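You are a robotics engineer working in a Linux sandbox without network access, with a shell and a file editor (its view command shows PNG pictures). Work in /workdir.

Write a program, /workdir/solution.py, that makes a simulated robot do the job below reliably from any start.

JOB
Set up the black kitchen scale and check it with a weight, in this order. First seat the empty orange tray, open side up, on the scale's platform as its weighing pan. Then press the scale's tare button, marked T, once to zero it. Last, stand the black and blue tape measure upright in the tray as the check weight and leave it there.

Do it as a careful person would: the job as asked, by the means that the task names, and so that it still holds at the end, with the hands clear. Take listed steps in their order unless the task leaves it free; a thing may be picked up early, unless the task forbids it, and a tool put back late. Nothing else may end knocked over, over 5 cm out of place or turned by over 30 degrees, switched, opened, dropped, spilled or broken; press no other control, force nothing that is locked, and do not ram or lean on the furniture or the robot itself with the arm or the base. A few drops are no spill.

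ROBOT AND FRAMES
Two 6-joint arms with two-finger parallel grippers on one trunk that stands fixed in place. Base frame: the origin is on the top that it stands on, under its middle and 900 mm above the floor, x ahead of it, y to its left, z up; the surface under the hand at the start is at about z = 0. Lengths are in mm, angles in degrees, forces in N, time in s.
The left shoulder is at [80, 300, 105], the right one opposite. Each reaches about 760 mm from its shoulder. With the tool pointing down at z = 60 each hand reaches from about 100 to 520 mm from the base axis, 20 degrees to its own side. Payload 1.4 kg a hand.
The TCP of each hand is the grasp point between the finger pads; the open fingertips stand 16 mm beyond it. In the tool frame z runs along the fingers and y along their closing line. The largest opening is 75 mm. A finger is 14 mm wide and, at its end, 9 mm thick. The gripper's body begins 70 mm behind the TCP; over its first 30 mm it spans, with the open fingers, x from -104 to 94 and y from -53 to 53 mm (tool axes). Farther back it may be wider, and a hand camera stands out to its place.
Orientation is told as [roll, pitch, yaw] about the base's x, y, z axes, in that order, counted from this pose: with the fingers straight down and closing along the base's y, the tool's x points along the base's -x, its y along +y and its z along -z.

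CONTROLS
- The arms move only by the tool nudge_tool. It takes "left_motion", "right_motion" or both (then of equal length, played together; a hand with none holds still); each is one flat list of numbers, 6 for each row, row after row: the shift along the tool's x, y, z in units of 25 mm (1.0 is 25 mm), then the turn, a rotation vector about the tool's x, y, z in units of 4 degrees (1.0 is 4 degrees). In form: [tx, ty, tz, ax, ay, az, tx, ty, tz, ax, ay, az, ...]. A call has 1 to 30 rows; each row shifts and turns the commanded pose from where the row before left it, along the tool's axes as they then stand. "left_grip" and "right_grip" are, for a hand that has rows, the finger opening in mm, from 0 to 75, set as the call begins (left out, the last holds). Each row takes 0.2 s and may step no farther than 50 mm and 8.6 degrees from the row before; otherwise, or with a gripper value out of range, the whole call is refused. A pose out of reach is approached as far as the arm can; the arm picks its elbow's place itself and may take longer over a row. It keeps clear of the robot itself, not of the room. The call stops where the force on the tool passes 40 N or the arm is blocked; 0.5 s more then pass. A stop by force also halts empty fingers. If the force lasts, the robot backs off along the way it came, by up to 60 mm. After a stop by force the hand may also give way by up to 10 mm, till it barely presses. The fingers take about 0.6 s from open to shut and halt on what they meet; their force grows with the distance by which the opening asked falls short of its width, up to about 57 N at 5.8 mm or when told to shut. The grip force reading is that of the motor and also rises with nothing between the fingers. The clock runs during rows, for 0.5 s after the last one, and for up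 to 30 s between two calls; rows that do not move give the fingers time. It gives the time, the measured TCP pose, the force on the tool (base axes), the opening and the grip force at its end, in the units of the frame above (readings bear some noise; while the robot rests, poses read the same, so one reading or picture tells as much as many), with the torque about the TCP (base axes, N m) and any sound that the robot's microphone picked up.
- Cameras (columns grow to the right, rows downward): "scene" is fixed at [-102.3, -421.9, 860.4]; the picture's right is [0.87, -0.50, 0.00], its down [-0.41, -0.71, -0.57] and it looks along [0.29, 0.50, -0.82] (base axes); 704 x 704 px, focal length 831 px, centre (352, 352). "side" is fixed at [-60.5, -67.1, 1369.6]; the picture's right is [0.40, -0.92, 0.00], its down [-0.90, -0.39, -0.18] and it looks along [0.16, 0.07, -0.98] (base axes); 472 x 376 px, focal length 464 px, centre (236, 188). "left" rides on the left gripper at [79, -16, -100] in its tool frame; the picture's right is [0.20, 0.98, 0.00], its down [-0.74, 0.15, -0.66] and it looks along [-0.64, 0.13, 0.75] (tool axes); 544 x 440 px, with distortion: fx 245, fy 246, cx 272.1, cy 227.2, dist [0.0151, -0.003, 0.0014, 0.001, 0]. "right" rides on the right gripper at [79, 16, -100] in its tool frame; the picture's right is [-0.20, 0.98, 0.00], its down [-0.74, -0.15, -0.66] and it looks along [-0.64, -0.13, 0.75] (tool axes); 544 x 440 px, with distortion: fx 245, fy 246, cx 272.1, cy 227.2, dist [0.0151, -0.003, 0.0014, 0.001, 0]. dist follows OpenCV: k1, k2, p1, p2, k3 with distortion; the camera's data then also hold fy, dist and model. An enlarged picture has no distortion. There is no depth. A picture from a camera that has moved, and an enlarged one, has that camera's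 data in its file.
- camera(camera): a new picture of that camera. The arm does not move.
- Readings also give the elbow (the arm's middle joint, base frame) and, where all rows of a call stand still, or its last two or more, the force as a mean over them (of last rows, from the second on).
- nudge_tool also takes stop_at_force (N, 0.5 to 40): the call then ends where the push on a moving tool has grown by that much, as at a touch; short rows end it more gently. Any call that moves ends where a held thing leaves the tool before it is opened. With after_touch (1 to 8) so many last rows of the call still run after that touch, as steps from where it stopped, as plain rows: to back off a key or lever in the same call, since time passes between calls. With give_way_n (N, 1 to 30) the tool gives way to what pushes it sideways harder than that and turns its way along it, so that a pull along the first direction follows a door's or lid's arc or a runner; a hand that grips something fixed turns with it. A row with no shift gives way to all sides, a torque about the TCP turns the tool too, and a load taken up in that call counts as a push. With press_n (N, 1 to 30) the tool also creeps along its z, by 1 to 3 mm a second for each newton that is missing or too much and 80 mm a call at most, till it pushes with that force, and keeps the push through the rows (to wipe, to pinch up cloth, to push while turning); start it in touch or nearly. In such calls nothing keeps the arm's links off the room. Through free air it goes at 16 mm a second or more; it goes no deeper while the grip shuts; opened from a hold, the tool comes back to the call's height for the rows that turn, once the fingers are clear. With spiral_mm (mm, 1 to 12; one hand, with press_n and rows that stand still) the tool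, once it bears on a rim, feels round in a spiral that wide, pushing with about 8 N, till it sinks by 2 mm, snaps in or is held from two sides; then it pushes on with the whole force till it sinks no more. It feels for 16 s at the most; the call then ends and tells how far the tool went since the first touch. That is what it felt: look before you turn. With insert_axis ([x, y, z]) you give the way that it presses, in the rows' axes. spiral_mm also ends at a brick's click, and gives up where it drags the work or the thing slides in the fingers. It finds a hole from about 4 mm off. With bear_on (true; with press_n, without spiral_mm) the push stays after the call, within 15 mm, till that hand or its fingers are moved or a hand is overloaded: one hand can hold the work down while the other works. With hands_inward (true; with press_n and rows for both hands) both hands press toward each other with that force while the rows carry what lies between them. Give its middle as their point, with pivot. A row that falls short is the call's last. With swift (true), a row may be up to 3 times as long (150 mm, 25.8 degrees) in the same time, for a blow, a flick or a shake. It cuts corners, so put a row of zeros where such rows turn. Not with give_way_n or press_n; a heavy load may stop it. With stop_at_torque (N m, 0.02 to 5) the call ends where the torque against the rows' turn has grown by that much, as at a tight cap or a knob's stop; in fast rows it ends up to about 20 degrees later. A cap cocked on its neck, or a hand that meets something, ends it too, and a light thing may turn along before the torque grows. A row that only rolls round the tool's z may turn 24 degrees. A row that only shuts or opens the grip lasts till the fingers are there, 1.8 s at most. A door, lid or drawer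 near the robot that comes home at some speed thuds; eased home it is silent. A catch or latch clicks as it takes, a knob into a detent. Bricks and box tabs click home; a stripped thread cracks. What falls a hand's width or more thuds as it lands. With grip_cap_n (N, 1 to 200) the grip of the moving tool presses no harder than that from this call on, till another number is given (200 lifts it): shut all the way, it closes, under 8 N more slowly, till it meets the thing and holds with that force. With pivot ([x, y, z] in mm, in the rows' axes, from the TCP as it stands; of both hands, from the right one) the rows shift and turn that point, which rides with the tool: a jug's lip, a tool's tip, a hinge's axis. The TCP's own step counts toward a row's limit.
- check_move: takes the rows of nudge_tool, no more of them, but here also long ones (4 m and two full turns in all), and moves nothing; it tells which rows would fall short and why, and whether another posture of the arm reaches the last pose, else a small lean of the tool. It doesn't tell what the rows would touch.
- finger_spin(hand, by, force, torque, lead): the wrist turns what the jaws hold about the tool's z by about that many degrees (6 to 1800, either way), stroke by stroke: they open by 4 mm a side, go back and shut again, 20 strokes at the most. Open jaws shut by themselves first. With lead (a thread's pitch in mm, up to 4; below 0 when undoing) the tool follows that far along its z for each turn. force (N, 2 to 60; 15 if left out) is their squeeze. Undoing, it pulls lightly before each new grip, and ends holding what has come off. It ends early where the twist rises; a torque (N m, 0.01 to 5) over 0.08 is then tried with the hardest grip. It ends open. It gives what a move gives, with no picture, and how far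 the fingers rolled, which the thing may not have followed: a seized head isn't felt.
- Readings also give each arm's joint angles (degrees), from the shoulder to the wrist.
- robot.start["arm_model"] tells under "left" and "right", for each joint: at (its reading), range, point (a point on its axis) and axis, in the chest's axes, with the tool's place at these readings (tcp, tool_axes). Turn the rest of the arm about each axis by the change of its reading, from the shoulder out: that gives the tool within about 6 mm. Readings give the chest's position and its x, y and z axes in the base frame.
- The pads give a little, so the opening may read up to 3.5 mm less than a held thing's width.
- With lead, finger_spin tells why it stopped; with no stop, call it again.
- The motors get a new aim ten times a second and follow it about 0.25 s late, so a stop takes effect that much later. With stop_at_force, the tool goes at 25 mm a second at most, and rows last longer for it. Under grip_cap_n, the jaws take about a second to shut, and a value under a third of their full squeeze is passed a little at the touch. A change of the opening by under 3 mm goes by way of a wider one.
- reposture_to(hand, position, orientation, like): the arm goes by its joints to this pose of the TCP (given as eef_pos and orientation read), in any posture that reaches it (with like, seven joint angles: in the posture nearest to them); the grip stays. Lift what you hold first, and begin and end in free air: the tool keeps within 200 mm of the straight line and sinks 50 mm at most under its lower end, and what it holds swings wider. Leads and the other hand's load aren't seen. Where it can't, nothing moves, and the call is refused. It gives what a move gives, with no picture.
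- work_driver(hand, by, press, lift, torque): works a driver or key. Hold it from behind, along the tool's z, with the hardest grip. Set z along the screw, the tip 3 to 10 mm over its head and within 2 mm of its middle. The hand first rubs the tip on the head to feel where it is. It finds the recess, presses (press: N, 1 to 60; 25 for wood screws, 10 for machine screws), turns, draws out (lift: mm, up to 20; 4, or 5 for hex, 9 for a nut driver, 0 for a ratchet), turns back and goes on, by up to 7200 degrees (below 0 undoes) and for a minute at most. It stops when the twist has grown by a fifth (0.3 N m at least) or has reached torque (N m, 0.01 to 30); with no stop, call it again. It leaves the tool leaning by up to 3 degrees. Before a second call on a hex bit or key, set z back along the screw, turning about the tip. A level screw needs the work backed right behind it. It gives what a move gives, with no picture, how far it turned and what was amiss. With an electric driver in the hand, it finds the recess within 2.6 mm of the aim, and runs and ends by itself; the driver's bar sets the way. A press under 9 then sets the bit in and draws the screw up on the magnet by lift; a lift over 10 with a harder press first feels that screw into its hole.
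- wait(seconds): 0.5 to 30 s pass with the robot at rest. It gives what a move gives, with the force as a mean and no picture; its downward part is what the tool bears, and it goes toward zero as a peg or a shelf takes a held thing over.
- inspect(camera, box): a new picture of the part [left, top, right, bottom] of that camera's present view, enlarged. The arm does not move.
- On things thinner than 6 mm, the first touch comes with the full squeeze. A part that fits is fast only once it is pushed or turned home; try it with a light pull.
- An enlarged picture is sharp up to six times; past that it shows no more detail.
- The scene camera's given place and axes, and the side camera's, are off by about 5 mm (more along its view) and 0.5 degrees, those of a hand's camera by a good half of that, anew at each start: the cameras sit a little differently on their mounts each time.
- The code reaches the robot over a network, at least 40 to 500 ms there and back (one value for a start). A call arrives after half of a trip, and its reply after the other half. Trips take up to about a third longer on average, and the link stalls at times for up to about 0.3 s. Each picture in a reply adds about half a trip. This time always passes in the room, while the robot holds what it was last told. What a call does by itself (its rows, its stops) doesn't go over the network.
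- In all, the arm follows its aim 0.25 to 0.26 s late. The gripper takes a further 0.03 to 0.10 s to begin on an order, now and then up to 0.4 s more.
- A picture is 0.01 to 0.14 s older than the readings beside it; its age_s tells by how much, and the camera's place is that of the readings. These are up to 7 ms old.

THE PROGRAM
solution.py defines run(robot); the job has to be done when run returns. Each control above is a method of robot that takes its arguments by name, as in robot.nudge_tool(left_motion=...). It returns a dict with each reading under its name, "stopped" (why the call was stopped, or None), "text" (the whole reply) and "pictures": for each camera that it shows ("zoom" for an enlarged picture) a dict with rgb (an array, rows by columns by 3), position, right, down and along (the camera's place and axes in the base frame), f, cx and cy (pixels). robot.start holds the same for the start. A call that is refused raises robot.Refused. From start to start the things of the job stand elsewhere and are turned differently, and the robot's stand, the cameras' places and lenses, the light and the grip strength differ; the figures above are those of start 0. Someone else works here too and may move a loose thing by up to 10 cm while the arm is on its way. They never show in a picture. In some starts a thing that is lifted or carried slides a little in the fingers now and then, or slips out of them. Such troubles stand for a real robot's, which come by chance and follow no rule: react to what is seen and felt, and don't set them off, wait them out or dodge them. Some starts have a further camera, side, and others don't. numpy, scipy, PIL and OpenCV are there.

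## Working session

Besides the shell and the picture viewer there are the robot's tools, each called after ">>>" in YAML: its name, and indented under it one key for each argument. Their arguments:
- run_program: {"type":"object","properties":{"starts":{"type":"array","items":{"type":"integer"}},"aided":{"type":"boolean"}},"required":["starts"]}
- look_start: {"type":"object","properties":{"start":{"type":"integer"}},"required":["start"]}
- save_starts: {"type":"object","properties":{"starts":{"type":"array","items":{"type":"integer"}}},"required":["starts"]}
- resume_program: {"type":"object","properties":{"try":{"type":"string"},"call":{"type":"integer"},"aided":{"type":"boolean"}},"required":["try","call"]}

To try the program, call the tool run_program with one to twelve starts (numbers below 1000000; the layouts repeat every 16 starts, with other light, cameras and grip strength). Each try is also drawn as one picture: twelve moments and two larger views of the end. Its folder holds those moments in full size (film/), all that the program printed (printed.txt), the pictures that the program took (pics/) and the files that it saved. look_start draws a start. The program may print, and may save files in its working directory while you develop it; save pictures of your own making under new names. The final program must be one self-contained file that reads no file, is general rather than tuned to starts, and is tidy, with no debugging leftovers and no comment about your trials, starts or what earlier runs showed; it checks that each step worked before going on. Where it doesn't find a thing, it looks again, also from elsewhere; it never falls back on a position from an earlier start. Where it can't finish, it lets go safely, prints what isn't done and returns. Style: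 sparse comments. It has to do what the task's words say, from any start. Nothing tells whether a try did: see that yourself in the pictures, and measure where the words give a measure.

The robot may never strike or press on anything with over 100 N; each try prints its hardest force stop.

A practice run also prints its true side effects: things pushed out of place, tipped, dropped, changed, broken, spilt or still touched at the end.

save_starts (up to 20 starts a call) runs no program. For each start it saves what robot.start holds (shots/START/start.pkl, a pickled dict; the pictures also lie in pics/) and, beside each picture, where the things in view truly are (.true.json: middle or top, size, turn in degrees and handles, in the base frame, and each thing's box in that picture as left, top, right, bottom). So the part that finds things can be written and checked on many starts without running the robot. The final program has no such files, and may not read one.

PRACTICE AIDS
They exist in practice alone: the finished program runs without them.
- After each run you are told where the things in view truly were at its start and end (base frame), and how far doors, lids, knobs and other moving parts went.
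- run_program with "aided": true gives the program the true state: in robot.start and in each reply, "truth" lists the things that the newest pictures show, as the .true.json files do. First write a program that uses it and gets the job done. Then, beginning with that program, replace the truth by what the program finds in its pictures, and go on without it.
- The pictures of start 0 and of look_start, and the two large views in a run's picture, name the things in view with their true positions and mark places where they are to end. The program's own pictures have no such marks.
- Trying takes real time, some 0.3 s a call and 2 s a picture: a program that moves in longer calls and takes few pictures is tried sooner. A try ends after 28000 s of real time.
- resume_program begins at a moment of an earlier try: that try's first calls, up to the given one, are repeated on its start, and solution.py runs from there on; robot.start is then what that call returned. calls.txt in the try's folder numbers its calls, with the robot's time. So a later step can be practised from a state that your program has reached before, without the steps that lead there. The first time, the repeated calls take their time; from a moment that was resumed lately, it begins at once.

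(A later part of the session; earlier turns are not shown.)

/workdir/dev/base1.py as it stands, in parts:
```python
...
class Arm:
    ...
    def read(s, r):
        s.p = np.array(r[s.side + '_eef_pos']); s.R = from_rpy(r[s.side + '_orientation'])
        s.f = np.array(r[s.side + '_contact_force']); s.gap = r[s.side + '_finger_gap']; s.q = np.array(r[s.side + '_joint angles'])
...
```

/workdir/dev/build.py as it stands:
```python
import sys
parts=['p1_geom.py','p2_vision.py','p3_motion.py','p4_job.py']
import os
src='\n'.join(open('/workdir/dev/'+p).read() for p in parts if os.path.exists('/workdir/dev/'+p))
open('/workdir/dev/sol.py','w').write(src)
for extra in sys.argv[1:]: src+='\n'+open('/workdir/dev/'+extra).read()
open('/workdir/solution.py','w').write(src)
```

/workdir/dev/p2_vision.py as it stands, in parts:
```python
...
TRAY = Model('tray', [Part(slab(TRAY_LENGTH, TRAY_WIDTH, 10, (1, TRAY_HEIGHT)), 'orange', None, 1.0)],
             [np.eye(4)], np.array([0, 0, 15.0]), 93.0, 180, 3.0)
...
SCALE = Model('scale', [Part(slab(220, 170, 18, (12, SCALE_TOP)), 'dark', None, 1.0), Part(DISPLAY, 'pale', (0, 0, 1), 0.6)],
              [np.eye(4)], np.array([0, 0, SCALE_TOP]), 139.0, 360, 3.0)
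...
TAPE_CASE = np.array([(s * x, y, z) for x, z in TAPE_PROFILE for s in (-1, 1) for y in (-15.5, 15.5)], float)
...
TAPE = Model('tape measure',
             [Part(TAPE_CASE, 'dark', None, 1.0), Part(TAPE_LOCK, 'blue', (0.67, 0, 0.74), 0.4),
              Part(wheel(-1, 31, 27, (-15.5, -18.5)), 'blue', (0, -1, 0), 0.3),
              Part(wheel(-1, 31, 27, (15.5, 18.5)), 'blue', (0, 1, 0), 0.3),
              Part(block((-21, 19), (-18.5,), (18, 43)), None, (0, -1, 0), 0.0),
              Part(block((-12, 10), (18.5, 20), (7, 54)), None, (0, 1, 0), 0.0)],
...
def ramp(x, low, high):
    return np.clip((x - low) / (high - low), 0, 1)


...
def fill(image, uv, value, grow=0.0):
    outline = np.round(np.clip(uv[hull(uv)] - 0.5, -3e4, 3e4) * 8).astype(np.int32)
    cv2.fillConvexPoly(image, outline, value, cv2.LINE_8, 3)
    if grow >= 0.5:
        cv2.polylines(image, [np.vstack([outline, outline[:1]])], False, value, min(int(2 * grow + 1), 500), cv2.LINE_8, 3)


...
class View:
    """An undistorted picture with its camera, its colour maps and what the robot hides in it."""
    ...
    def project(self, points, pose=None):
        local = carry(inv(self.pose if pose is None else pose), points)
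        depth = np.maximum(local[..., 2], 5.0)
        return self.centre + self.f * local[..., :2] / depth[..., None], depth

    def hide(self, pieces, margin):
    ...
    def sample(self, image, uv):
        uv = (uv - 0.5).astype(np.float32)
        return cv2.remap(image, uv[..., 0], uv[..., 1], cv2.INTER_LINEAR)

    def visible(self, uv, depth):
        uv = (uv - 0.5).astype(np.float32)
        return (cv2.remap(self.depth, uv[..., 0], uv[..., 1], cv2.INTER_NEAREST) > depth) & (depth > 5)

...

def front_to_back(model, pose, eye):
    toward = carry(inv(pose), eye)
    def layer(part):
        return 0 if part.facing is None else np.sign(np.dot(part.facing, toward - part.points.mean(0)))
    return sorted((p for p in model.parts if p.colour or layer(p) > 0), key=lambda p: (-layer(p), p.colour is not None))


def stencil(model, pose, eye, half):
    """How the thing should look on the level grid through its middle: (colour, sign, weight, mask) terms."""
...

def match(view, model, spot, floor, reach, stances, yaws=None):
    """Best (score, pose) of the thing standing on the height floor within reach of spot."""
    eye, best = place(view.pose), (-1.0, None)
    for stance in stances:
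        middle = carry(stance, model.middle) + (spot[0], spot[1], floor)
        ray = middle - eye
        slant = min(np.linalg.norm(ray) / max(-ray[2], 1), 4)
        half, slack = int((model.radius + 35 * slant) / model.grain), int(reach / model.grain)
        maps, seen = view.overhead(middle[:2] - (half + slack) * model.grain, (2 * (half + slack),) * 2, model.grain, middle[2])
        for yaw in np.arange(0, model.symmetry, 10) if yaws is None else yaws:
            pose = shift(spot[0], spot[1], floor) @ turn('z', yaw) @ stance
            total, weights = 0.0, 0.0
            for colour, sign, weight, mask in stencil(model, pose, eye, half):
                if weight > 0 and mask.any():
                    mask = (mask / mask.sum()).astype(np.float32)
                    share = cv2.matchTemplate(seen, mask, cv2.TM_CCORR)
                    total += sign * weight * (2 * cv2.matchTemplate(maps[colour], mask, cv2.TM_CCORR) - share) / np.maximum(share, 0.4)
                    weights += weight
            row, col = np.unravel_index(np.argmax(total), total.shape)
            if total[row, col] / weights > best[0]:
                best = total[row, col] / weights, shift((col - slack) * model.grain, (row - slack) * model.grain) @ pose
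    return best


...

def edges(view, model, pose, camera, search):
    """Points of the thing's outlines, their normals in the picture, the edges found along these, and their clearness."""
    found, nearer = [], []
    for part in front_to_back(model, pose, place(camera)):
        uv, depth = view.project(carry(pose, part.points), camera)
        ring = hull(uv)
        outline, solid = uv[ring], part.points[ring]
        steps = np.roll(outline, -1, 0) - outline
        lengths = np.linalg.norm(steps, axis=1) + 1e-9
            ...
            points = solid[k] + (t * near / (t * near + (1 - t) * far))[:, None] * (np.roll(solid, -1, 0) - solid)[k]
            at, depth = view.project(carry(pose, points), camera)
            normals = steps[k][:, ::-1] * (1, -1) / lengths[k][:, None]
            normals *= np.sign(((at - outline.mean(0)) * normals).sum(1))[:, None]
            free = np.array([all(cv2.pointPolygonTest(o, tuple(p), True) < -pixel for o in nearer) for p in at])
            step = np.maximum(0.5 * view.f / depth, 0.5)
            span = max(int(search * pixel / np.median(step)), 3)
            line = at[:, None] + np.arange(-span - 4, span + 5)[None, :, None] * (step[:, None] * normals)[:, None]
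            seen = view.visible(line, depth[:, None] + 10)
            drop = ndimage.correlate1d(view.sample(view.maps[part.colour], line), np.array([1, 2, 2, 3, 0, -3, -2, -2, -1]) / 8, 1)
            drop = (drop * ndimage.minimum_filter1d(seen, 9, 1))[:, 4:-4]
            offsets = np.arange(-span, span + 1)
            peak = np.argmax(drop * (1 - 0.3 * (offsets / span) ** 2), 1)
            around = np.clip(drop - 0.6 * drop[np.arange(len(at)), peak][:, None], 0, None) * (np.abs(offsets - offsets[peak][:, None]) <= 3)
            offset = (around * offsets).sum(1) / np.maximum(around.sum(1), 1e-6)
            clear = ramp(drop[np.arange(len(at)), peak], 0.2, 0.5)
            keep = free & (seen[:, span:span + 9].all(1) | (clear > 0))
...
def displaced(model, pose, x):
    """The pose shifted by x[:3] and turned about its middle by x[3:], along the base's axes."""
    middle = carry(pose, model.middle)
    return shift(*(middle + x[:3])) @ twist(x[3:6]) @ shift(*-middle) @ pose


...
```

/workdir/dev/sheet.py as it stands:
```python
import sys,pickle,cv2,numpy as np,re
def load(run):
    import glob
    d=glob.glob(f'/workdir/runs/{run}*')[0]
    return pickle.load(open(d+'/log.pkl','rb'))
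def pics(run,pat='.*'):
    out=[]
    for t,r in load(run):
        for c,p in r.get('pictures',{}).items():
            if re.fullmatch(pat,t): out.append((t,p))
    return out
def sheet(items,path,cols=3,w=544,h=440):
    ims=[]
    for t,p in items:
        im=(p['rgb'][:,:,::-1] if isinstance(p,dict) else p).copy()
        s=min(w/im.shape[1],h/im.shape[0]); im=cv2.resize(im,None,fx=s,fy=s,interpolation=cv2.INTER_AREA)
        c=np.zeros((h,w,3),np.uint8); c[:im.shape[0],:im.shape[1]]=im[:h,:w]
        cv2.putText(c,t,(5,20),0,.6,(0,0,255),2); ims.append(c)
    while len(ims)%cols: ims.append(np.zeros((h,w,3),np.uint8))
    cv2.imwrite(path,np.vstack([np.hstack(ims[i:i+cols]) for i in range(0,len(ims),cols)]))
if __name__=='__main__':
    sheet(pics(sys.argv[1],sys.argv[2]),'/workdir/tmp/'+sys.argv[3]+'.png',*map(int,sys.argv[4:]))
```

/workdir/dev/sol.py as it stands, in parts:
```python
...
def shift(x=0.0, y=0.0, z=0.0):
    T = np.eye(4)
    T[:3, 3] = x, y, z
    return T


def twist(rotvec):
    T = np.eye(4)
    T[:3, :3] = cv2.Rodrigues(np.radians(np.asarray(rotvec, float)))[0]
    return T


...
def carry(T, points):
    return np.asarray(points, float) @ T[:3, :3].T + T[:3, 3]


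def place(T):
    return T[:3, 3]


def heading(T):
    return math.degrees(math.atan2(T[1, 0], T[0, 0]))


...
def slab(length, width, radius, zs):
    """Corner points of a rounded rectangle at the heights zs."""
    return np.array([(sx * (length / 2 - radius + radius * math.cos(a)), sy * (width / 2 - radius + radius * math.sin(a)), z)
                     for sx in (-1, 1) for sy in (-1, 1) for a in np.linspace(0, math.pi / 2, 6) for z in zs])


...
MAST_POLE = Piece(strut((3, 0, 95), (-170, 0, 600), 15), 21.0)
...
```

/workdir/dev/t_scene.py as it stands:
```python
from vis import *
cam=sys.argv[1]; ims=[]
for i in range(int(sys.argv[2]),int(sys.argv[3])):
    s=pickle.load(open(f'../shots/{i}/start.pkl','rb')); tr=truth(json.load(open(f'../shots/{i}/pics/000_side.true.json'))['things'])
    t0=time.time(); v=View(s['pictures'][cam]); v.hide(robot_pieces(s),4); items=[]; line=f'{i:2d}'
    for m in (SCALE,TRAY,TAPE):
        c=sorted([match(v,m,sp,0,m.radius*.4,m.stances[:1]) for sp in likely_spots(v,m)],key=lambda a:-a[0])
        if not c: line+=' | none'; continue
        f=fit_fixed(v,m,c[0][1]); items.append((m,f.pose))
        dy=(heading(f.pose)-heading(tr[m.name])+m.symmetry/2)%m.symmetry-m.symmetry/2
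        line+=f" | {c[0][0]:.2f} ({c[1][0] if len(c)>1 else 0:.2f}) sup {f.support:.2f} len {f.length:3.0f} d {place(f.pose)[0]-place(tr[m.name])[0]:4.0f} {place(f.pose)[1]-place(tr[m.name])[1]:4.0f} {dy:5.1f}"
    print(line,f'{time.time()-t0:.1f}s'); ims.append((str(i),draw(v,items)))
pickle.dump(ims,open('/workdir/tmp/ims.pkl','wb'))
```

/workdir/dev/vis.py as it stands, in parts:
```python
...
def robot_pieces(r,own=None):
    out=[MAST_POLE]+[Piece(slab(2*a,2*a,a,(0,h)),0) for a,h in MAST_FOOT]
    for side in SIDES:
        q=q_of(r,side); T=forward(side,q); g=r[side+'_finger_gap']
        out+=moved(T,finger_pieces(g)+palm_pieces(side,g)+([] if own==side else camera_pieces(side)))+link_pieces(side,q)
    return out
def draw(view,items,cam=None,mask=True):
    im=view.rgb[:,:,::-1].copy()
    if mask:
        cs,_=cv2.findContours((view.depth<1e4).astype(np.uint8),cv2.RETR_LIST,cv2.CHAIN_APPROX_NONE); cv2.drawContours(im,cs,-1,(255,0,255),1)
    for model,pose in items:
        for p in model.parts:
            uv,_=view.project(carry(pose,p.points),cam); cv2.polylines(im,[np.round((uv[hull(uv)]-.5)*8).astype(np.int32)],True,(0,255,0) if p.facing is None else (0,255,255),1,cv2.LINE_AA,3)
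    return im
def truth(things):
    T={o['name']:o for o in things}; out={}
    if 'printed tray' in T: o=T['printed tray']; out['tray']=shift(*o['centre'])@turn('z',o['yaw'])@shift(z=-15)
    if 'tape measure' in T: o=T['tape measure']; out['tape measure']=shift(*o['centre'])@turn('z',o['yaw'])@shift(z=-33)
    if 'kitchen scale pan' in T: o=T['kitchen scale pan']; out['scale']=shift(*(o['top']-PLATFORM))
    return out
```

View /workdir/tmp/a.png

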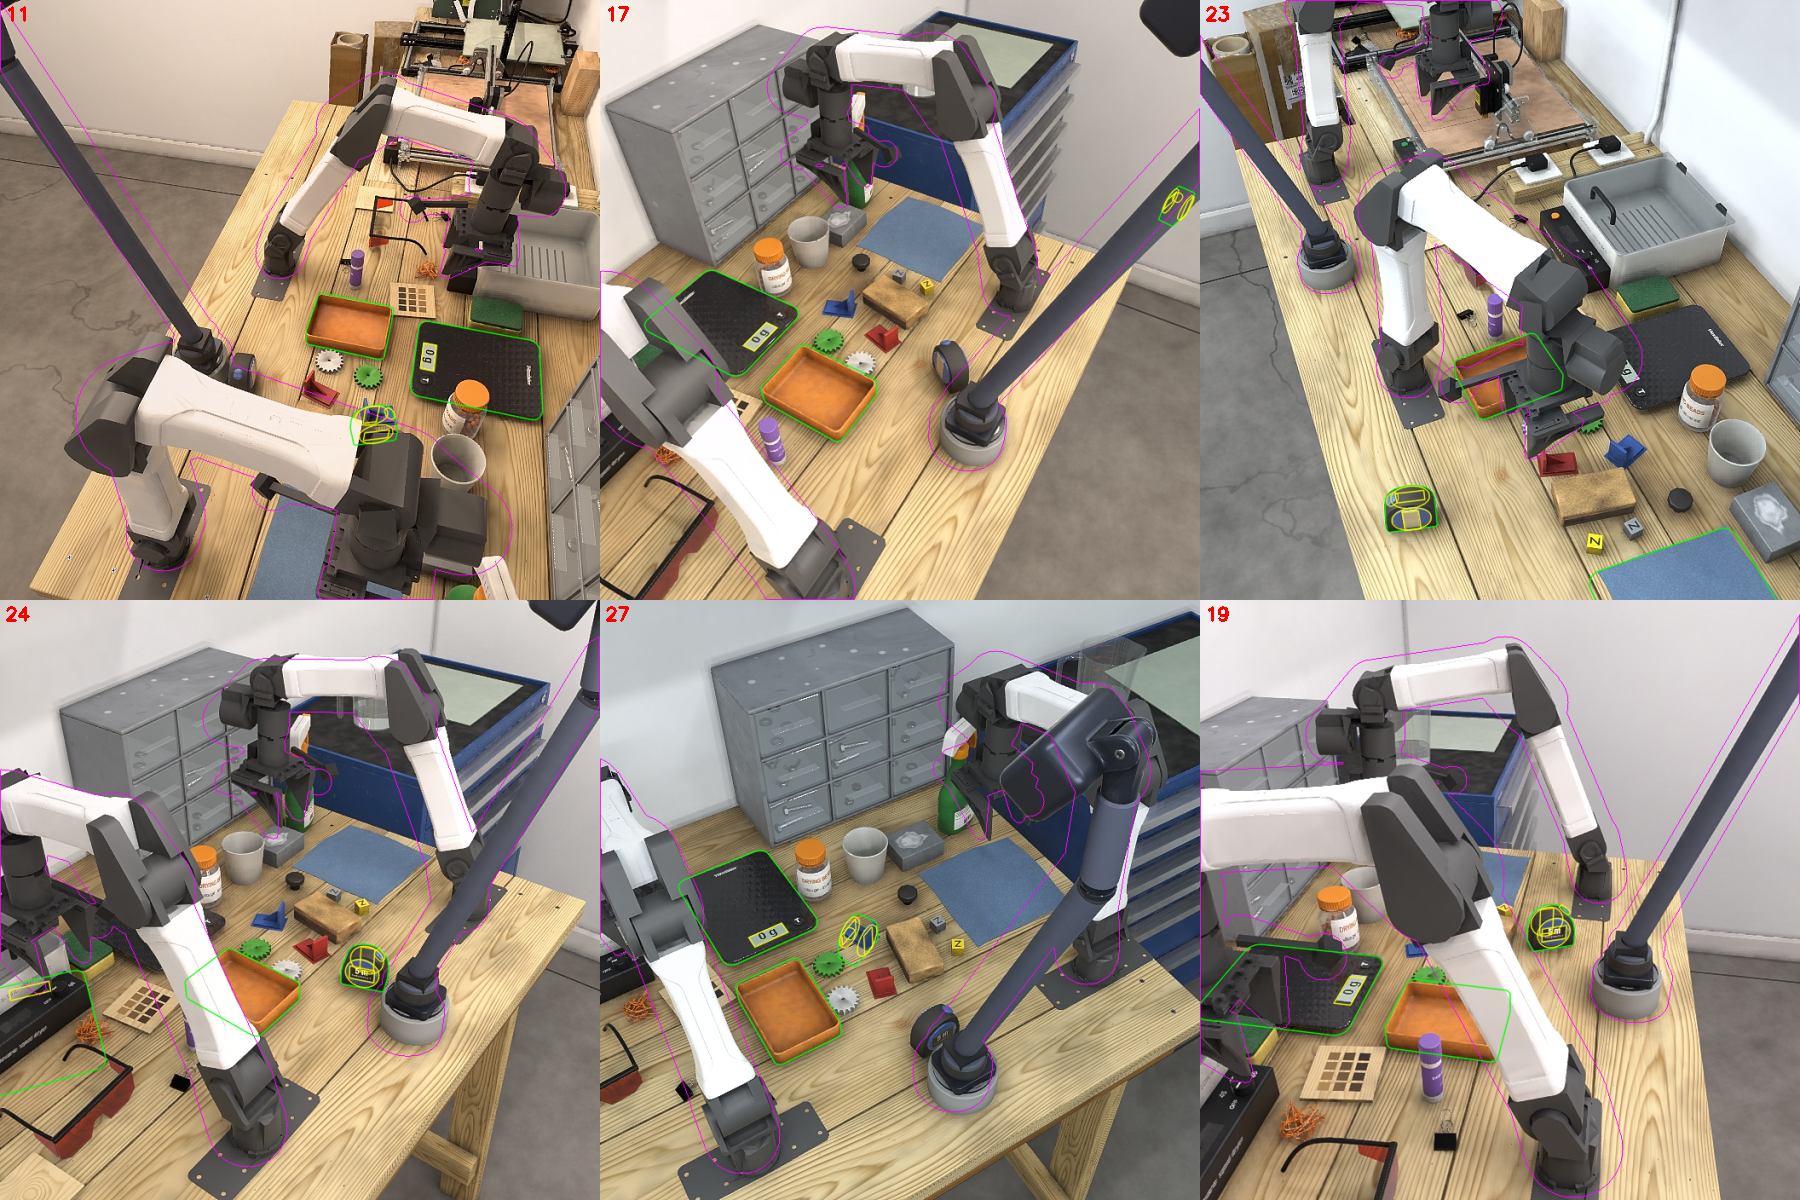

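```bash
cd /workdir/dev && python3 t_scene.py side 0 32 | cut -c1-200; python3 - <<'E'
from vis import *
out=[]
for i in (17,27,11,19,18,30):
    s=pickle.load(open(f'../shots/{i}/start.pkl','rb')); tr=truth(json.load(open(f'../shots/{i}/pics/000_side.true.json'))['things'])
    v=View(s['pictures']['scene']); uv,_=v.project(carry(tr['tape measure'],TAPE.middle)); u,w=uv.astype(int)
    sl=np.s_[max(w-50,0):w+50,max(u-50,0):u+50]
    m=np.stack([v.maps['blue'],v.maps['dark'],v.maps['orange']],2)
    out+= [(str(i),cv2.resize(v.rgb[sl][:,:,::-1],None,fx=3,fy=3,interpolation=cv2.INTER_CUBIC)),(str(i),cv2.resize((m[sl]*255).astype(np.uint8),None,fx=3,fy=3))]
    print(i,v.tone.round(2).tolist())
S.sheet(out,'/workdir/tmp/a.png',4,300,300)
E
```

```text
 0 | 0.87 (0.49) sup 0.79 len 707 d    4    2   0.3 | 0.90 (0.90) sup 0.92 len 464 d    5    1   0.3 | 0.54 (0.46) sup 0.45 len 154 d    6   -1   5.9 4.1s
 1 | 0.85 (0.60) sup 0.81 len 718 d   -0    2   0.2 | 0.91 (0.17) sup 0.82 len 416 d    1    3  -0.1 | 0.52 (0.50) sup 0.47 len 158 d   -1    0   2.3 4.1s
 2 | 0.89 (0.51) sup 0.81 len 717 d    3   -5   0.4 | 0.92 (0.92) sup 0.96 len 488 d    3   -4  -0.3 | 0.69 (0.43) sup 0.74 len 238 d    3   -3   0.7 3.3s
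 3 | 0.90 (0.56) sup 0.81 len 735 d   -2   -3   0.2 | 0.91 (0.16) sup 0.97 len 497 d   -1   -2  -0.1 | 0.51 (0.42) sup 0.47 len 152 d   -2   -5  -4.7 4.1s
 4 | 0.87 (0.58) sup 0.78 len 702 d   -3    9   0.7 | 0.92 (0.15) sup 0.85 len 435 d   -2    9   0.1 | 0.57 (0.48) sup 0.49 len 161 d   -3    8   1.7 4.0s
 5 | 0.89 (0.59) sup 0.71 len 647 d    3    8   0.8 | 0.89 (0.89) sup 0.78 len 398 d    6    6   0.8 | 0.49 (0.48) sup 0.49 len 168 d    4    3   6.0 4.0s
 6 | 0.88 (0.40) sup 0.68 len 611 d    5    8   0.9 | 0.84 (0.29) sup 0.66 len 333 d    7    8  -0.1 | 0.57 (0.44) sup 0.52 len 173 d    7    7   0.4 4.0s
 7 | 0.85 (0.59) sup 0.81 len 690 d   10    2   0.4 | 0.92 (0.17) sup 0.96 len 289 d    8    0   0.9 | 0.64 (0.44) sup 0.59 len 230 d    8   -1  -0.5 4.0s
 8 | 0.85 (0.55) sup 0.81 len 710 d    5  -10  -0.3 | 0.94 (0.41) sup 0.95 len 480 d    6   -8  -0.4 | 0.63 (0.48) sup 0.61 len 225 d    4   -8  -3.3 4.0s
 9 | 0.87 (0.62) sup 0.81 len 735 d    1   -2   0.1 | 0.89 (0.16) sup 0.93 len 470 d    3   -2   0.0 | 0.55 (0.31) sup 0.50 len 172 d    1   -1  -3.3 4.0s
10 | 0.89 (0.52) sup 0.80 len 711 d    6    6  -0.0 | 0.89 (0.17) sup 0.95 len 488 d    5    7  -0.3 | 0.70 (0.44) sup 0.67 len 235 d    4    5   1.4 4.0s
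11 | 0.88 (0.48) sup 0.76 len 694 d   -3   -2   0.7 | 0.89 (0.15) sup 0.78 len 398 d    1   -3   0.5 | 0.47 (0.44) sup 0.22 len  76 d  236    2 -61.3 4.0s
12 | 0.88 (0.53) sup 0.78 len 725 d   -3   -0   0.3 | 0.89 (0.16) sup 0.91 len 464 d   -1   -1   0.1 | 0.55 (0.48) sup 0.49 len 170 d   -5   -3   1.2 4.0s
13 | 0.86 (0.58) sup 0.76 len 672 d   -4   -5   0.6 | 0.92 (0.39) sup 0.95 len 480 d   -3   -7   0.2 | 0.54 (0.48) sup 0.42 len 140 d   -1   -9   2.9 4.1s
14 | 0.41 (0.38) sup 0.27 len 243 d    2   -4 -178.6 | 0.70 (0.69) sup 0.38 len 194 d   -1   -1  -0.2 | 0.38 (0.00) sup 0.27 len  87 d  239    8 -52.3 1.8s
15 | 0.89 (0.62) sup 0.67 len 581 d    1   -2   0.6 | 0.91 (0.17) sup 0.90 len 452 d    3   -2  -0.3 | 0.53 (0.49) sup 0.43 len 152 d    2   -4  -3.7 4.0s
16 | 0.91 (0.49) sup 0.83 len 720 d    5   -6   0.1 | 0.92 (0.92) sup 1.00 len 506 d    4   -6   0.1 | 0.75 (0.47) sup 0.79 len 265 d    4   -8   2.2 4.0s
17 | 0.90 (0.49) sup 0.84 len 759 d   -2    5   0.4 | 0.92 (0.16) sup 0.95 len 486 d   -0    6  -0.2 | 0.56 (0.42) sup 0.49 len 162 d   -2    7  -5.6 3.5s
18 | 0.90 (0.54) sup 0.84 len 747 d   -0    4   0.4 | 0.91 (0.16) sup 0.97 len 497 d    1    4  -0.2 | 0.64 (0.44) sup 0.59 len 203 d    0    5   1.4 4.0s
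19 | 0.90 (0.52) sup 0.84 len 751 d   -5   -2   0.3 | 0.91 (0.16) sup 0.92 len 472 d   -4   -2   0.2 | 0.67 (0.48) sup 0.66 len 234 d   -4   -4  -1.1 4.1s
20 | 0.89 (0.60) sup 0.81 len 738 d   -2    0   0.4 | 0.86 (0.16) sup 0.91 len 464 d    0   -0  -0.1 | 0.59 (0.43) sup 0.55 len 191 d   -1   -3   2.8 4.1s
21 | 0.88 (0.59) sup 0.76 len 671 d   -8   -1   0.6 | 0.91 (0.91) sup 0.85 len 432 d   -5   -0  -0.3 | 0.57 (0.44) sup 0.48 len 177 d   -7    1  -4.3 4.2s
22 | 0.88 (0.51) sup 0.80 len 729 d   -2   -7   0.3 | 0.91 (0.16) sup 0.86 len 440 d    0   -7   0.1 | 0.44 (0.30) sup 0.24 len  80 d  249   37  24.2 4.0s
23 | 0.86 (0.53) sup 0.73 len 658 d    0    4   0.7 | 0.92 (0.16) sup 0.87 len 378 d    1    3  -0.0 | 0.58 (0.55) sup 0.50 len 181 d    1    3  -1.2 4.2s
24 | 0.91 (0.54) sup 0.85 len 776 d   -1    1   0.7 | 0.91 (0.16) sup 0.96 len 491 d    1    0   0.3 | 0.52 (0.42) sup 0.46 len 160 d   -2    2   4.0 4.1s
25 | 0.89 (0.53) sup 0.79 len 714 d    1    6   0.5 | 0.89 (0.16) sup 0.95 len 480 d    2    6   0.0 | 0.52 (0.48) sup 0.41 len 150 d    1    2   4.9 4.2s
26 | 0.90 (0.41) sup 0.83 len 751 d    3    2   0.3 | 0.92 (0.16) sup 0.94 len 480 d    5    3  -0.4 | 0.58 (0.43) sup 0.50 len 178 d    2    4  -2.8 4.3s
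27 | 0.82 (0.33) sup 0.78 len 694 d    4   -5  -0.2 | 0.90 (0.17) sup 0.62 len 312 d    6   -3  -0.8 | 0.48 (0.46) sup 0.24 len  83 d  236  -26 -68.6 4.3s
28 | 0.83 (0.62) sup 0.81 len 706 d    8   -1   0.3 | 0.94 (0.93) sup 0.98 len 495 d    7   -0  -0.4 | 0.70 (0.45) sup 0.76 len 270 d    6   -1  -2.4 4.1s
29 | 0.88 (0.56) sup 0.84 len 764 d   -0    0   0.4 | 0.91 (0.16) sup 0.87 len 445 d    1   -0   0.4 | 0.65 (0.49) sup 0.66 len 212 d    1   -3   2.4 4.1s
30 | 0.88 (0.58) sup 0.80 len 726 d    4    4  -0.3 | 0.92 (0.18) sup 0.92 len 468 d    6    6  -0.6 | 0.50 (0.45) sup 0.36 len 135 d    5    7   5.8 4.0s
31 | 0.88 (0.52) sup 0.89 len 788 d    1    2   0.5 | 0.90 (0.16) sup 0.92 len 469 d    2    2   0.3 | 0.67 (0.47) sup 0.70 len 250 d    2   -0  -0.5 4.1s
17 [0.17000000178813934, -0.3400000035762787, 5.179999828338623]
27 [0.10000000149011612, -0.28999999165534973, 5.090000152587891]
11 [0.20999999344348907, -0.3700000047683716, 5.139999866485596]
19 [0.15000000596046448, -0.2800000011920929, 5.150000095367432]
18 [0.10000000149011612, -0.2199999988079071, 5.190000057220459]
30 [0.09000000357627869, -0.3400000035762787, 5.199999809265137]
```

View /workdir/tmp/a.png

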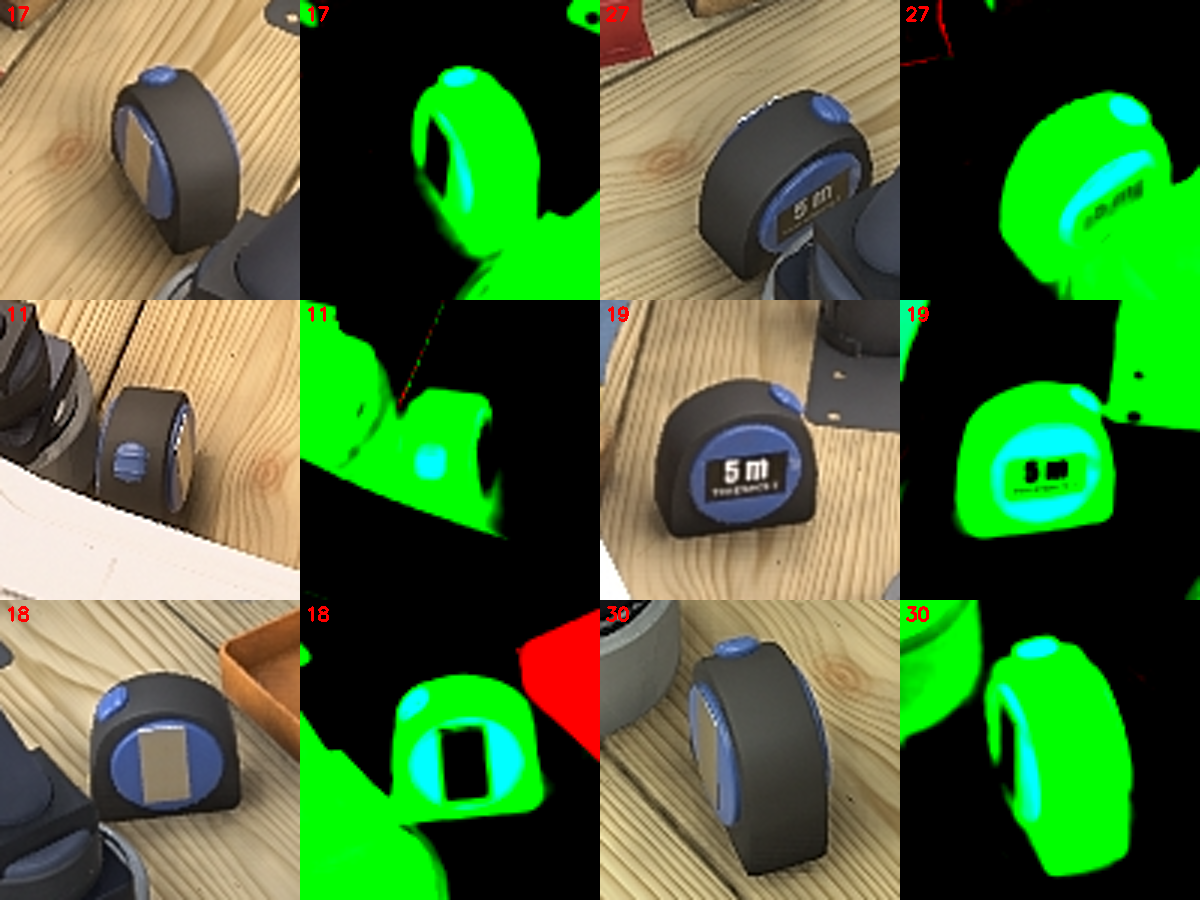

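```bash
cd /workdir/dev && cat > /workdir/tmp/c1.py <<'E'
import sys; sys.path.insert(0,'/workdir/dev')
from vis import *
np.set_printoptions(precision=2)
def logs(v):
    r,g,b=np.moveaxis(np.log(cv2.GaussianBlur(v.rgb.astype(np.float32),(0,0),.7)+2),2,0); return np.stack([r-g,b-g,g],2)-v.tone
out=[]
for i in range(0,32,3):
    s=pickle.load(open(f'../shots/{i}/start.pkl','rb')); tr=truth(json.load(open(f'../shots/{i}/pics/000_side.true.json'))['things'])
    v=View(s['pictures']['scene']); L=logs(v)
    _,T=match(v,TAPE,place(tr['tape measure']),0,25,TAPE.stances[:1],[heading(tr['tape measure'])])
    m=np.zeros(v.depth.shape,np.uint8); fill(m,v.project(carry(T,TAPE_CASE))[0],1); m=(cv2.erode(m,np.ones((5,5)))>0)&(v.maps['blue']<.05)&(v.maps['dark']>.9)
    m2=np.zeros(v.depth.shape,np.uint8); fill(m2,v.project(slab(50,50,20,(55,90)))[0],1); m2=(m2>0)&(v.maps['dark']>.9)
    f=lambda m:np.percentile(np.c_[L[m][:,1]-L[m][:,0],L[m][:,2]],[10,50,90],axis=0).T.ravel()
    print(i,'tape',f(m),'mast',f(m2))
    im=v.rgb[:,:,::-1].copy()
    uv,_=v.project(MAST_POLE.points)
    for p in uv[::2]: cv2.circle(im,tuple(map(int,p)),2,(0,255,0),-1)
    out.append((str(i),im))
S.sheet(out[:8],'/workdir/tmp/a.png',4,450,450)
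E
python3 /workdir/tmp/c1.py
```

```text
0 tape [ 0.24  0.35  0.37 -1.14 -0.8  -0.61] mast [ 0.36  0.51  0.6  -1.55 -1.09 -0.86]
3 tape [ 0.18  0.32  0.5  -1.36 -0.97 -0.74] mast [ 0.34  0.49  0.59 -1.31 -0.98 -0.67]
6 tape [ 0.17  0.33  0.49 -1.74 -1.03 -0.71] mast [ 0.35  0.47  0.63 -1.89 -1.48 -1.02]
9 tape [ 0.27  0.37  0.44 -1.22 -0.77 -0.6 ] mast [ 0.39  0.55  0.61 -1.32 -0.94 -0.74]
12 tape [ 0.27  0.36  0.38 -1.08 -0.8  -0.64] mast [ 0.38  0.53  0.63 -1.44 -1.07 -0.71]
15 tape [ 0.19  0.44  0.6  -1.42 -0.85 -0.73] mast [ 0.32  0.46  0.6  -1.59 -1.18 -0.76]
18 tape [ 0.18  0.34  0.54 -1.63 -1.07 -0.7 ] mast [ 0.38  0.51  0.62 -1.62 -1.18 -0.77]
21 tape [ 0.3   0.36  0.5  -1.17 -0.86 -0.67] mast [ 0.34  0.49  0.59 -1.37 -1.02 -0.78]
24 tape [ 0.09  0.31  0.49 -1.8  -1.17 -0.78] mast [ 0.32  0.45  0.6  -1.7  -1.3  -0.8 ]
27 tape [ 0.2   0.35  0.47 -1.38 -0.96 -0.8 ] mast [ 0.34  0.54  0.63 -1.36 -1.02 -0.73]
30 tape [ 0.21  0.33  0.36 -1.43 -0.99 -0.79] mast [ 0.35  0.47  0.62 -1.67 -1.27 -0.76]
```

View /workdir/tmp/a.png

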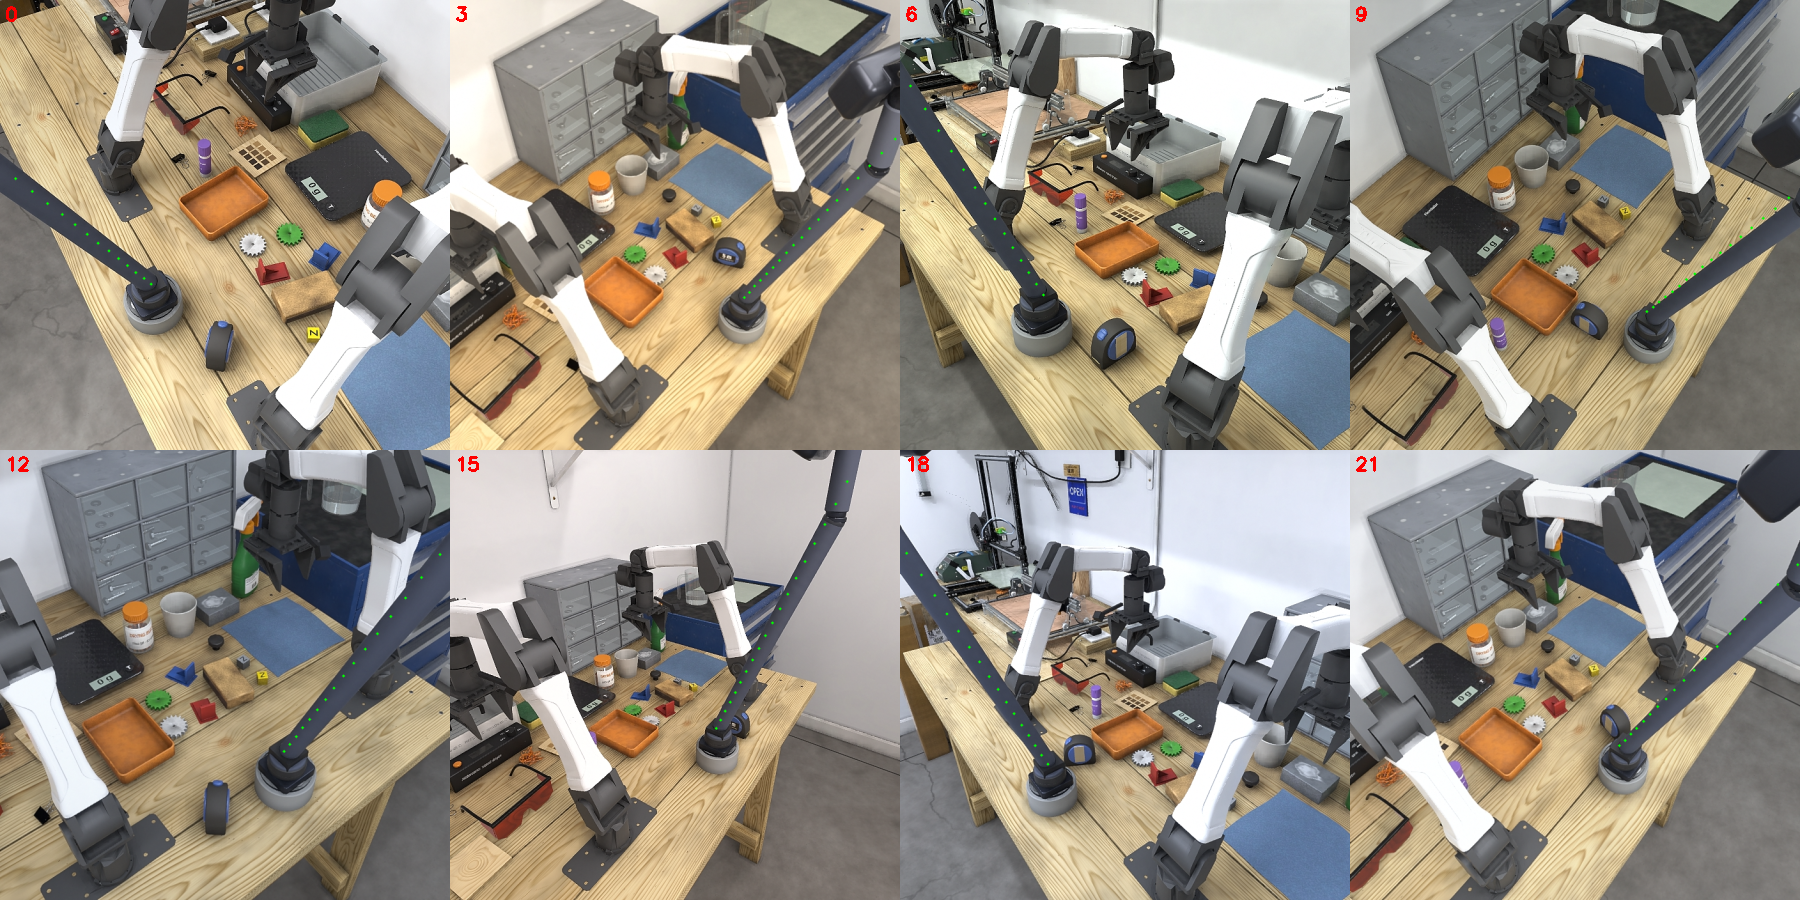

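```bash
cd /workdir/dev && python3 - <<'E'
s=open('p2_vision.py').read()
old=s[s.index("    def visible(self, uv, depth):"):s.index("def front_to_back")]
new='''    def visible(self, uv, depth, colour):
        """Where a colour can be judged: not behind the robot, nor, if it is dark like the robot, in front of it."""
        uv = (uv - 0.5).astype(np.float32)
        free = cv2.remap(self.depth, uv[..., 0], uv[..., 1], cv2.INTER_NEAREST)
        return (free > (1e4 if colour == 'dark' else depth)) & (depth > 5)

    def overhead(self, corner, cells, grain, height, colours):
        """Each colour's map and visibility, resampled on a level grid whose columns run along x."""
        x, y = np.meshgrid(*(corner[k] + (np.arange(cells[k]) + 0.5) * grain for k in (0, 1)))
        uv, depth = self.project(np.stack([x, y, np.full_like(x, height)], -1))
        seen = {colour: self.visible(uv, depth - 30, colour).astype(np.float32) for colour in colours}
        return {colour: self.sample(self.maps[colour], uv) * seen[colour] for colour in colours}, seen


'''
s=s.replace(old,new)
old=s[s.index("def match("):s.index("def edges(")]
new='''def colours_of(model):
    return {part.colour for part in model.parts if part.colour}


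def match(view, model, pose, reach, yaws):
    """Best (score, pose) of the thing, slid by up to reach and turned about the vertical by one of yaws."""
    eye, middle, best = place(view.pose), carry(pose, model.middle), (-1.0, pose)
    slant = min(math.dist(middle, eye) / max(eye[2] - middle[2], 1), 4)
    half, slack = int((model.radius + model.middle[2] * slant) / model.grain) + 5, int(reach / model.grain)
    maps, seen = view.overhead(middle[:2] - (half + slack) * model.grain, (2 * (half + slack),) * 2, model.grain, middle[2],
                               colours_of(model))
    for yaw in yaws:
        turned = displaced(model, pose, (0, 0, 0, 0, 0, yaw))
        total, weights = 0.0, 0.0
        for colour, sign, weight, mask in stencil(model, turned, eye, half):
            if weight > 0 and mask.any():
                mask = (mask / mask.sum()).astype(np.float32)
                share = cv2.matchTemplate(seen[colour], mask, cv2.TM_CCORR)
                total += sign * weight * (2 * cv2.matchTemplate(maps[colour], mask, cv2.TM_CCORR) - share) / np.maximum(share, 0.4)
                weights += weight
        row, col = np.unravel_index(np.argmax(total), total.shape)
        if total[row, col] / weights > best[0]:
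            best = total[row, col] / weights, shift((col - slack) * model.grain, (row - slack) * model.grain) @ turned
    return best


def likely_spots(view, model, count=4):
    """Places on the bench where the colours of the thing gather."""
    grain, corner = 4.0, np.array([-160.0, -880.0])
    maps, seen = view.overhead(corner, (230, 440), grain, model.middle[2], colours_of(model))
    def mean(colour, width):
        size = (int(width / grain),) * 2
        return cv2.blur(maps[colour], size) / np.maximum(cv2.blur(seen[colour], size), 0.4)
    colour = model.parts[0].colour
    score = mean(colour, model.radius) - 0.6 * mean(colour, 2.6 * model.radius)
    if model is TAPE:
        score = (score - 0.7 * mean('blue', 50)) * ramp(mean('blue', 70), 0.005, 0.025)
    rows, cols = np.nonzero((score == ndimage.maximum_filter(score, int(model.radius / grain))) & (score > 0.08))
    order = np.argsort(-score[rows, cols])[:count]
    return corner + (np.stack([cols[order], rows[order]], 1) + 0.5) * grain


'''
s=s.replace(old,new)
s=s.replace("seen = view.visible(line, depth[:, None] + 10)","seen = view.visible(line, depth[:, None] + 10, part.colour)")
s=s.replace("shift(*(middle + x[:3])) @ twist(x[3:6])","shift(*(middle + x[:3])) @ twist(x[3:6])")
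open('p2_vision.py','w').write(s)
s=open('t_scene.py').read()
s=s.replace("match(v,m,sp,0,m.radius*.4,m.stances[:1])","match(v,m,shift(*sp),max(m.radius*.4,30),range(0,m.symmetry,12))")
s=s.replace("for m in (SCALE,TRAY,TAPE):","for m in [eval(a) for a in sys.argv[4:]] or (SCALE,TRAY,TAPE):")
s=s.replace("print(line,f'{time.time()-t0:.1f}s')","print(line,f'{time.time()-t0:.1f}s',end='\\n' if len(sys.argv)!=5 or i%2 else ' ')")
open('t_scene.py','w').write(s)
E
python3 build.py; python3 t_scene.py scene 0 32 TAPE; python3 t_scene.py side 0 32 TAPE
```

```text
 0 | 0.69 (0.43) sup 0.79 len 250 d    1    4   1.1 2.6s  1 | 0.79 (0.42) sup 1.00 len 417 d    8    3  -2.0 2.3s
 2 | 0.70 (0.24) sup 0.79 len 284 d   -3   -8  -0.7 2.5s  3 | 0.76 (0.23) sup 0.96 len 406 d    1   -2   0.5 2.4s
 4 | 0.73 (0.42) sup 0.95 len 383 d  -10   -4  -1.8 2.4s  5 | 0.71 (0.46) sup 0.84 len 319 d   -6   -5  -0.2 2.9s
 6 | 0.74 (0.70) sup 0.84 len 330 d   -1   10   2.4 3.3s  7 | 0.68 (0.67) sup 0.82 len 283 d    4  -11   1.0 3.2s
 8 | 0.69 (0.29) sup 0.78 len 218 d    3    4  -1.2 2.8s  9 | 0.76 (0.39) sup 0.93 len 313 d  -11    3   0.7 2.7s
10 | 0.74 (0.30) sup 0.90 len 173 d    1    8  -0.4 3.1s 11 | 0.49 (0.22) sup 0.57 len  55 d  238  -48 110.8 2.4s
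12 | 0.61 (0.31) sup 0.77 len 241 d   -2   -5  -0.7 3.1s 13 | 0.72 (0.38) sup 0.79 len 279 d  -15   -3   0.2 3.6s
14 | 0.76 (0.74) sup 0.92 len 295 d   -3  -14   0.1 4.1s 15 | 0.68 (0.38) sup 0.83 len 171 d    0   -6   3.2 4.3s
16 | 0.72 (0.42) sup 0.76 len 239 d   -4   12   0.7 3.7s 17 | 0.45 (0.45) sup 0.14 len  20 d -222 -625 111.0 3.7s
18 | 0.72 (0.71) sup 0.87 len 330 d    7    1  -1.0 3.7s 19 | 0.45 (0.40) sup 0.76 len 307 d    8    5   3.1 3.2s
20 | 0.75 (0.38) sup 0.97 len 385 d   -5  -10  -1.7 3.2s 21 | 0.67 (0.38) sup 0.78 len 147 d  -10   -6   1.4 3.4s
22 | 0.77 (0.76) sup 0.92 len 346 d   -8    1   1.5 3.8s 23 | 0.76 (0.41) sup 0.96 len 362 d   -3    2  -0.1 3.7s
24 | 0.76 (0.28) sup 0.98 len 376 d   -1  -22   0.0 3.8s 25 | 0.66 (0.25) sup 0.74 len 284 d    2  -10  -4.4 3.1s
26 | 0.78 (0.29) sup 0.91 len 347 d    3  -14   1.6 3.7s 27 | 0.75 (0.38) sup 1.00 len 113 d  -18   -6  -0.8 3.5s
28 | 0.65 (0.44) sup 0.79 len 255 d   -1    1  -0.6 2.8s 29 | 0.75 (0.31) sup 0.80 len 279 d    2   14  -0.2 3.0s
30 | 0.70 (0.67) sup 0.72 len 233 d    5    0  -2.1 3.3s 31 | 0.79 (0.77) sup 0.93 len 346 d    4    5   0.9 4.0s
 0 | 0.53 (0.22) sup 0.45 len 154 d    6   -1   5.9 3.5s  1 | 0.53 (0.21) sup 0.47 len 158 d   -1    0   2.3 3.8s
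 2 | 0.68 (0.46) sup 0.74 len 238 d    3   -3   0.8 2.9s  3 | 0.50 (0.44) sup 0.47 len 152 d   -2   -5  -4.5 3.6s
 4 | 0.57 (0.22) sup 0.49 len 161 d   -3    8   1.8 3.3s  5 | 0.48 (0.28) sup 0.50 len 170 d    4    3   6.2 3.4s
 6 | 0.57 (0.19) sup 0.52 len 173 d    7    7   0.4 2.7s  7 | 0.65 (0.35) sup 0.59 len 230 d    8   -1  -0.6 3.0s
 8 | 0.61 (0.21) sup 0.61 len 225 d    4   -8  -3.5 2.3s  9 | 0.54 (0.31) sup 0.50 len 172 d    1   -1  -3.3 2.5s
10 | 0.69 (0.40) sup 0.67 len 235 d    4    6   1.4 3.4s 11 | 0.50 (0.45) sup 0.30 len  88 d   -2   -2  -2.6 3.6s
12 | 0.52 (0.27) sup 0.49 len 170 d   -5   -3   1.1 3.6s 13 | 0.54 (0.27) sup 0.42 len 140 d   -1   -9   2.9 3.7s
14 | 0.39 (0.00) sup 0.25 len  86 d  253   14 136.3 1.1s 15 | 0.53 (0.17) sup 0.43 len 152 d    2   -4  -3.7 3.8s
16 | 0.74 (0.21) sup 0.79 len 265 d    4   -8   2.2 4.0s 17 | 0.56 (0.42) sup 0.49 len 162 d   -2    7  -5.7 3.7s
18 | 0.62 (0.43) sup 0.59 len 203 d    0    5   1.4 3.8s 19 | 0.67 (0.31) sup 0.65 len 232 d   -4   -4  -1.1 3.9s
20 | 0.58 (0.44) sup 0.55 len 191 d   -1   -3   2.9 3.7s 21 | 0.59 (0.45) sup 0.47 len 169 d   -7    1  -4.1 3.4s
22 | 0.47 (0.31) sup 0.46 len 152 d   -1   -8  -3.1 4.0s 23 | 0.59 (0.55) sup 0.50 len 181 d    1    3  -1.3 4.0s
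24 | 0.51 (0.42) sup 0.46 len 158 d   -2    2   4.1 3.4s 25 | 0.52 (0.48) sup 0.41 len 150 d    1    2   4.9 3.7s
26 | 0.57 (0.43) sup 0.50 len 178 d    2    4  -2.9 3.5s 27 | 0.48 (0.40) sup 0.47 len 161 d    3   -3   1.7 3.3s
28 | 0.68 (0.44) sup 0.76 len 270 d    6   -1  -2.4 3.5s 29 | 0.66 (0.31) sup 0.66 len 212 d    1   -3   2.4 3.6s
30 | 0.51 (0.44) sup 0.36 len 135 d    5    7   6.0 3.3s 31 | 0.68 (0.47) sup 0.70 len 250 d    2   -0  -0.5 3.5s
```

```bash
cd /workdir/dev && cat > /workdir/tmp/c2.py <<'E'
import sys; sys.path.insert(0,'/workdir/dev')
from vis import *
np.set_printoptions(precision=2)
out=[]
for i,cam in ((17,'scene'),(19,'scene'),(14,'side')):
    s=pickle.load(open(f'../shots/{i}/start.pkl','rb')); tr=truth(json.load(open(f'../shots/{i}/pics/000_side.true.json'))['things'])
    v=View(s['pictures'][cam]); v.hide(robot_pieces(s),4); T=tr['tape measure']
    print(i,v.tone,place(T),likely_spots(v,TAPE,8).tolist(),match(v,TAPE,T,30,[0])[0])
    out.append((str(i),draw(v,[(TAPE,T)])))
    m=np.stack([v.maps['blue'],v.maps['dark'],v.maps['orange']],2); out.append(('',(m*255).astype(np.uint8)))
S.sheet(out[::2]+out[1::2],'/workdir/tmp/a.png',3,500,500)
E
python3 /workdir/tmp/c2.py
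```

```text
17 [ 0.17 -0.34  5.18] [ 82. -82.   0.] [[-154.0, -730.0], [-158.0, -730.0], [-146.0, -730.0], [-150.0, -730.0], [54.0, -86.0], [-114.0, -582.0], [106.0, -470.0], [618.0, -710.0]] 0.6539217631022136
19 [ 0.15 -0.28  5.15] [ 121. -117.    0.] [[78.0, -166.0], [246.0, -402.0], [134.0, -150.0], [138.0, -70.0], [226.0, -194.0], [222.0, -318.0], [358.0, -678.0], [358.0, -710.0]] 0.6463235
14 [ 0.28 -0.2   4.89] [  17. -113.    0.] [[266.0, -106.0]] 0.026166098
```

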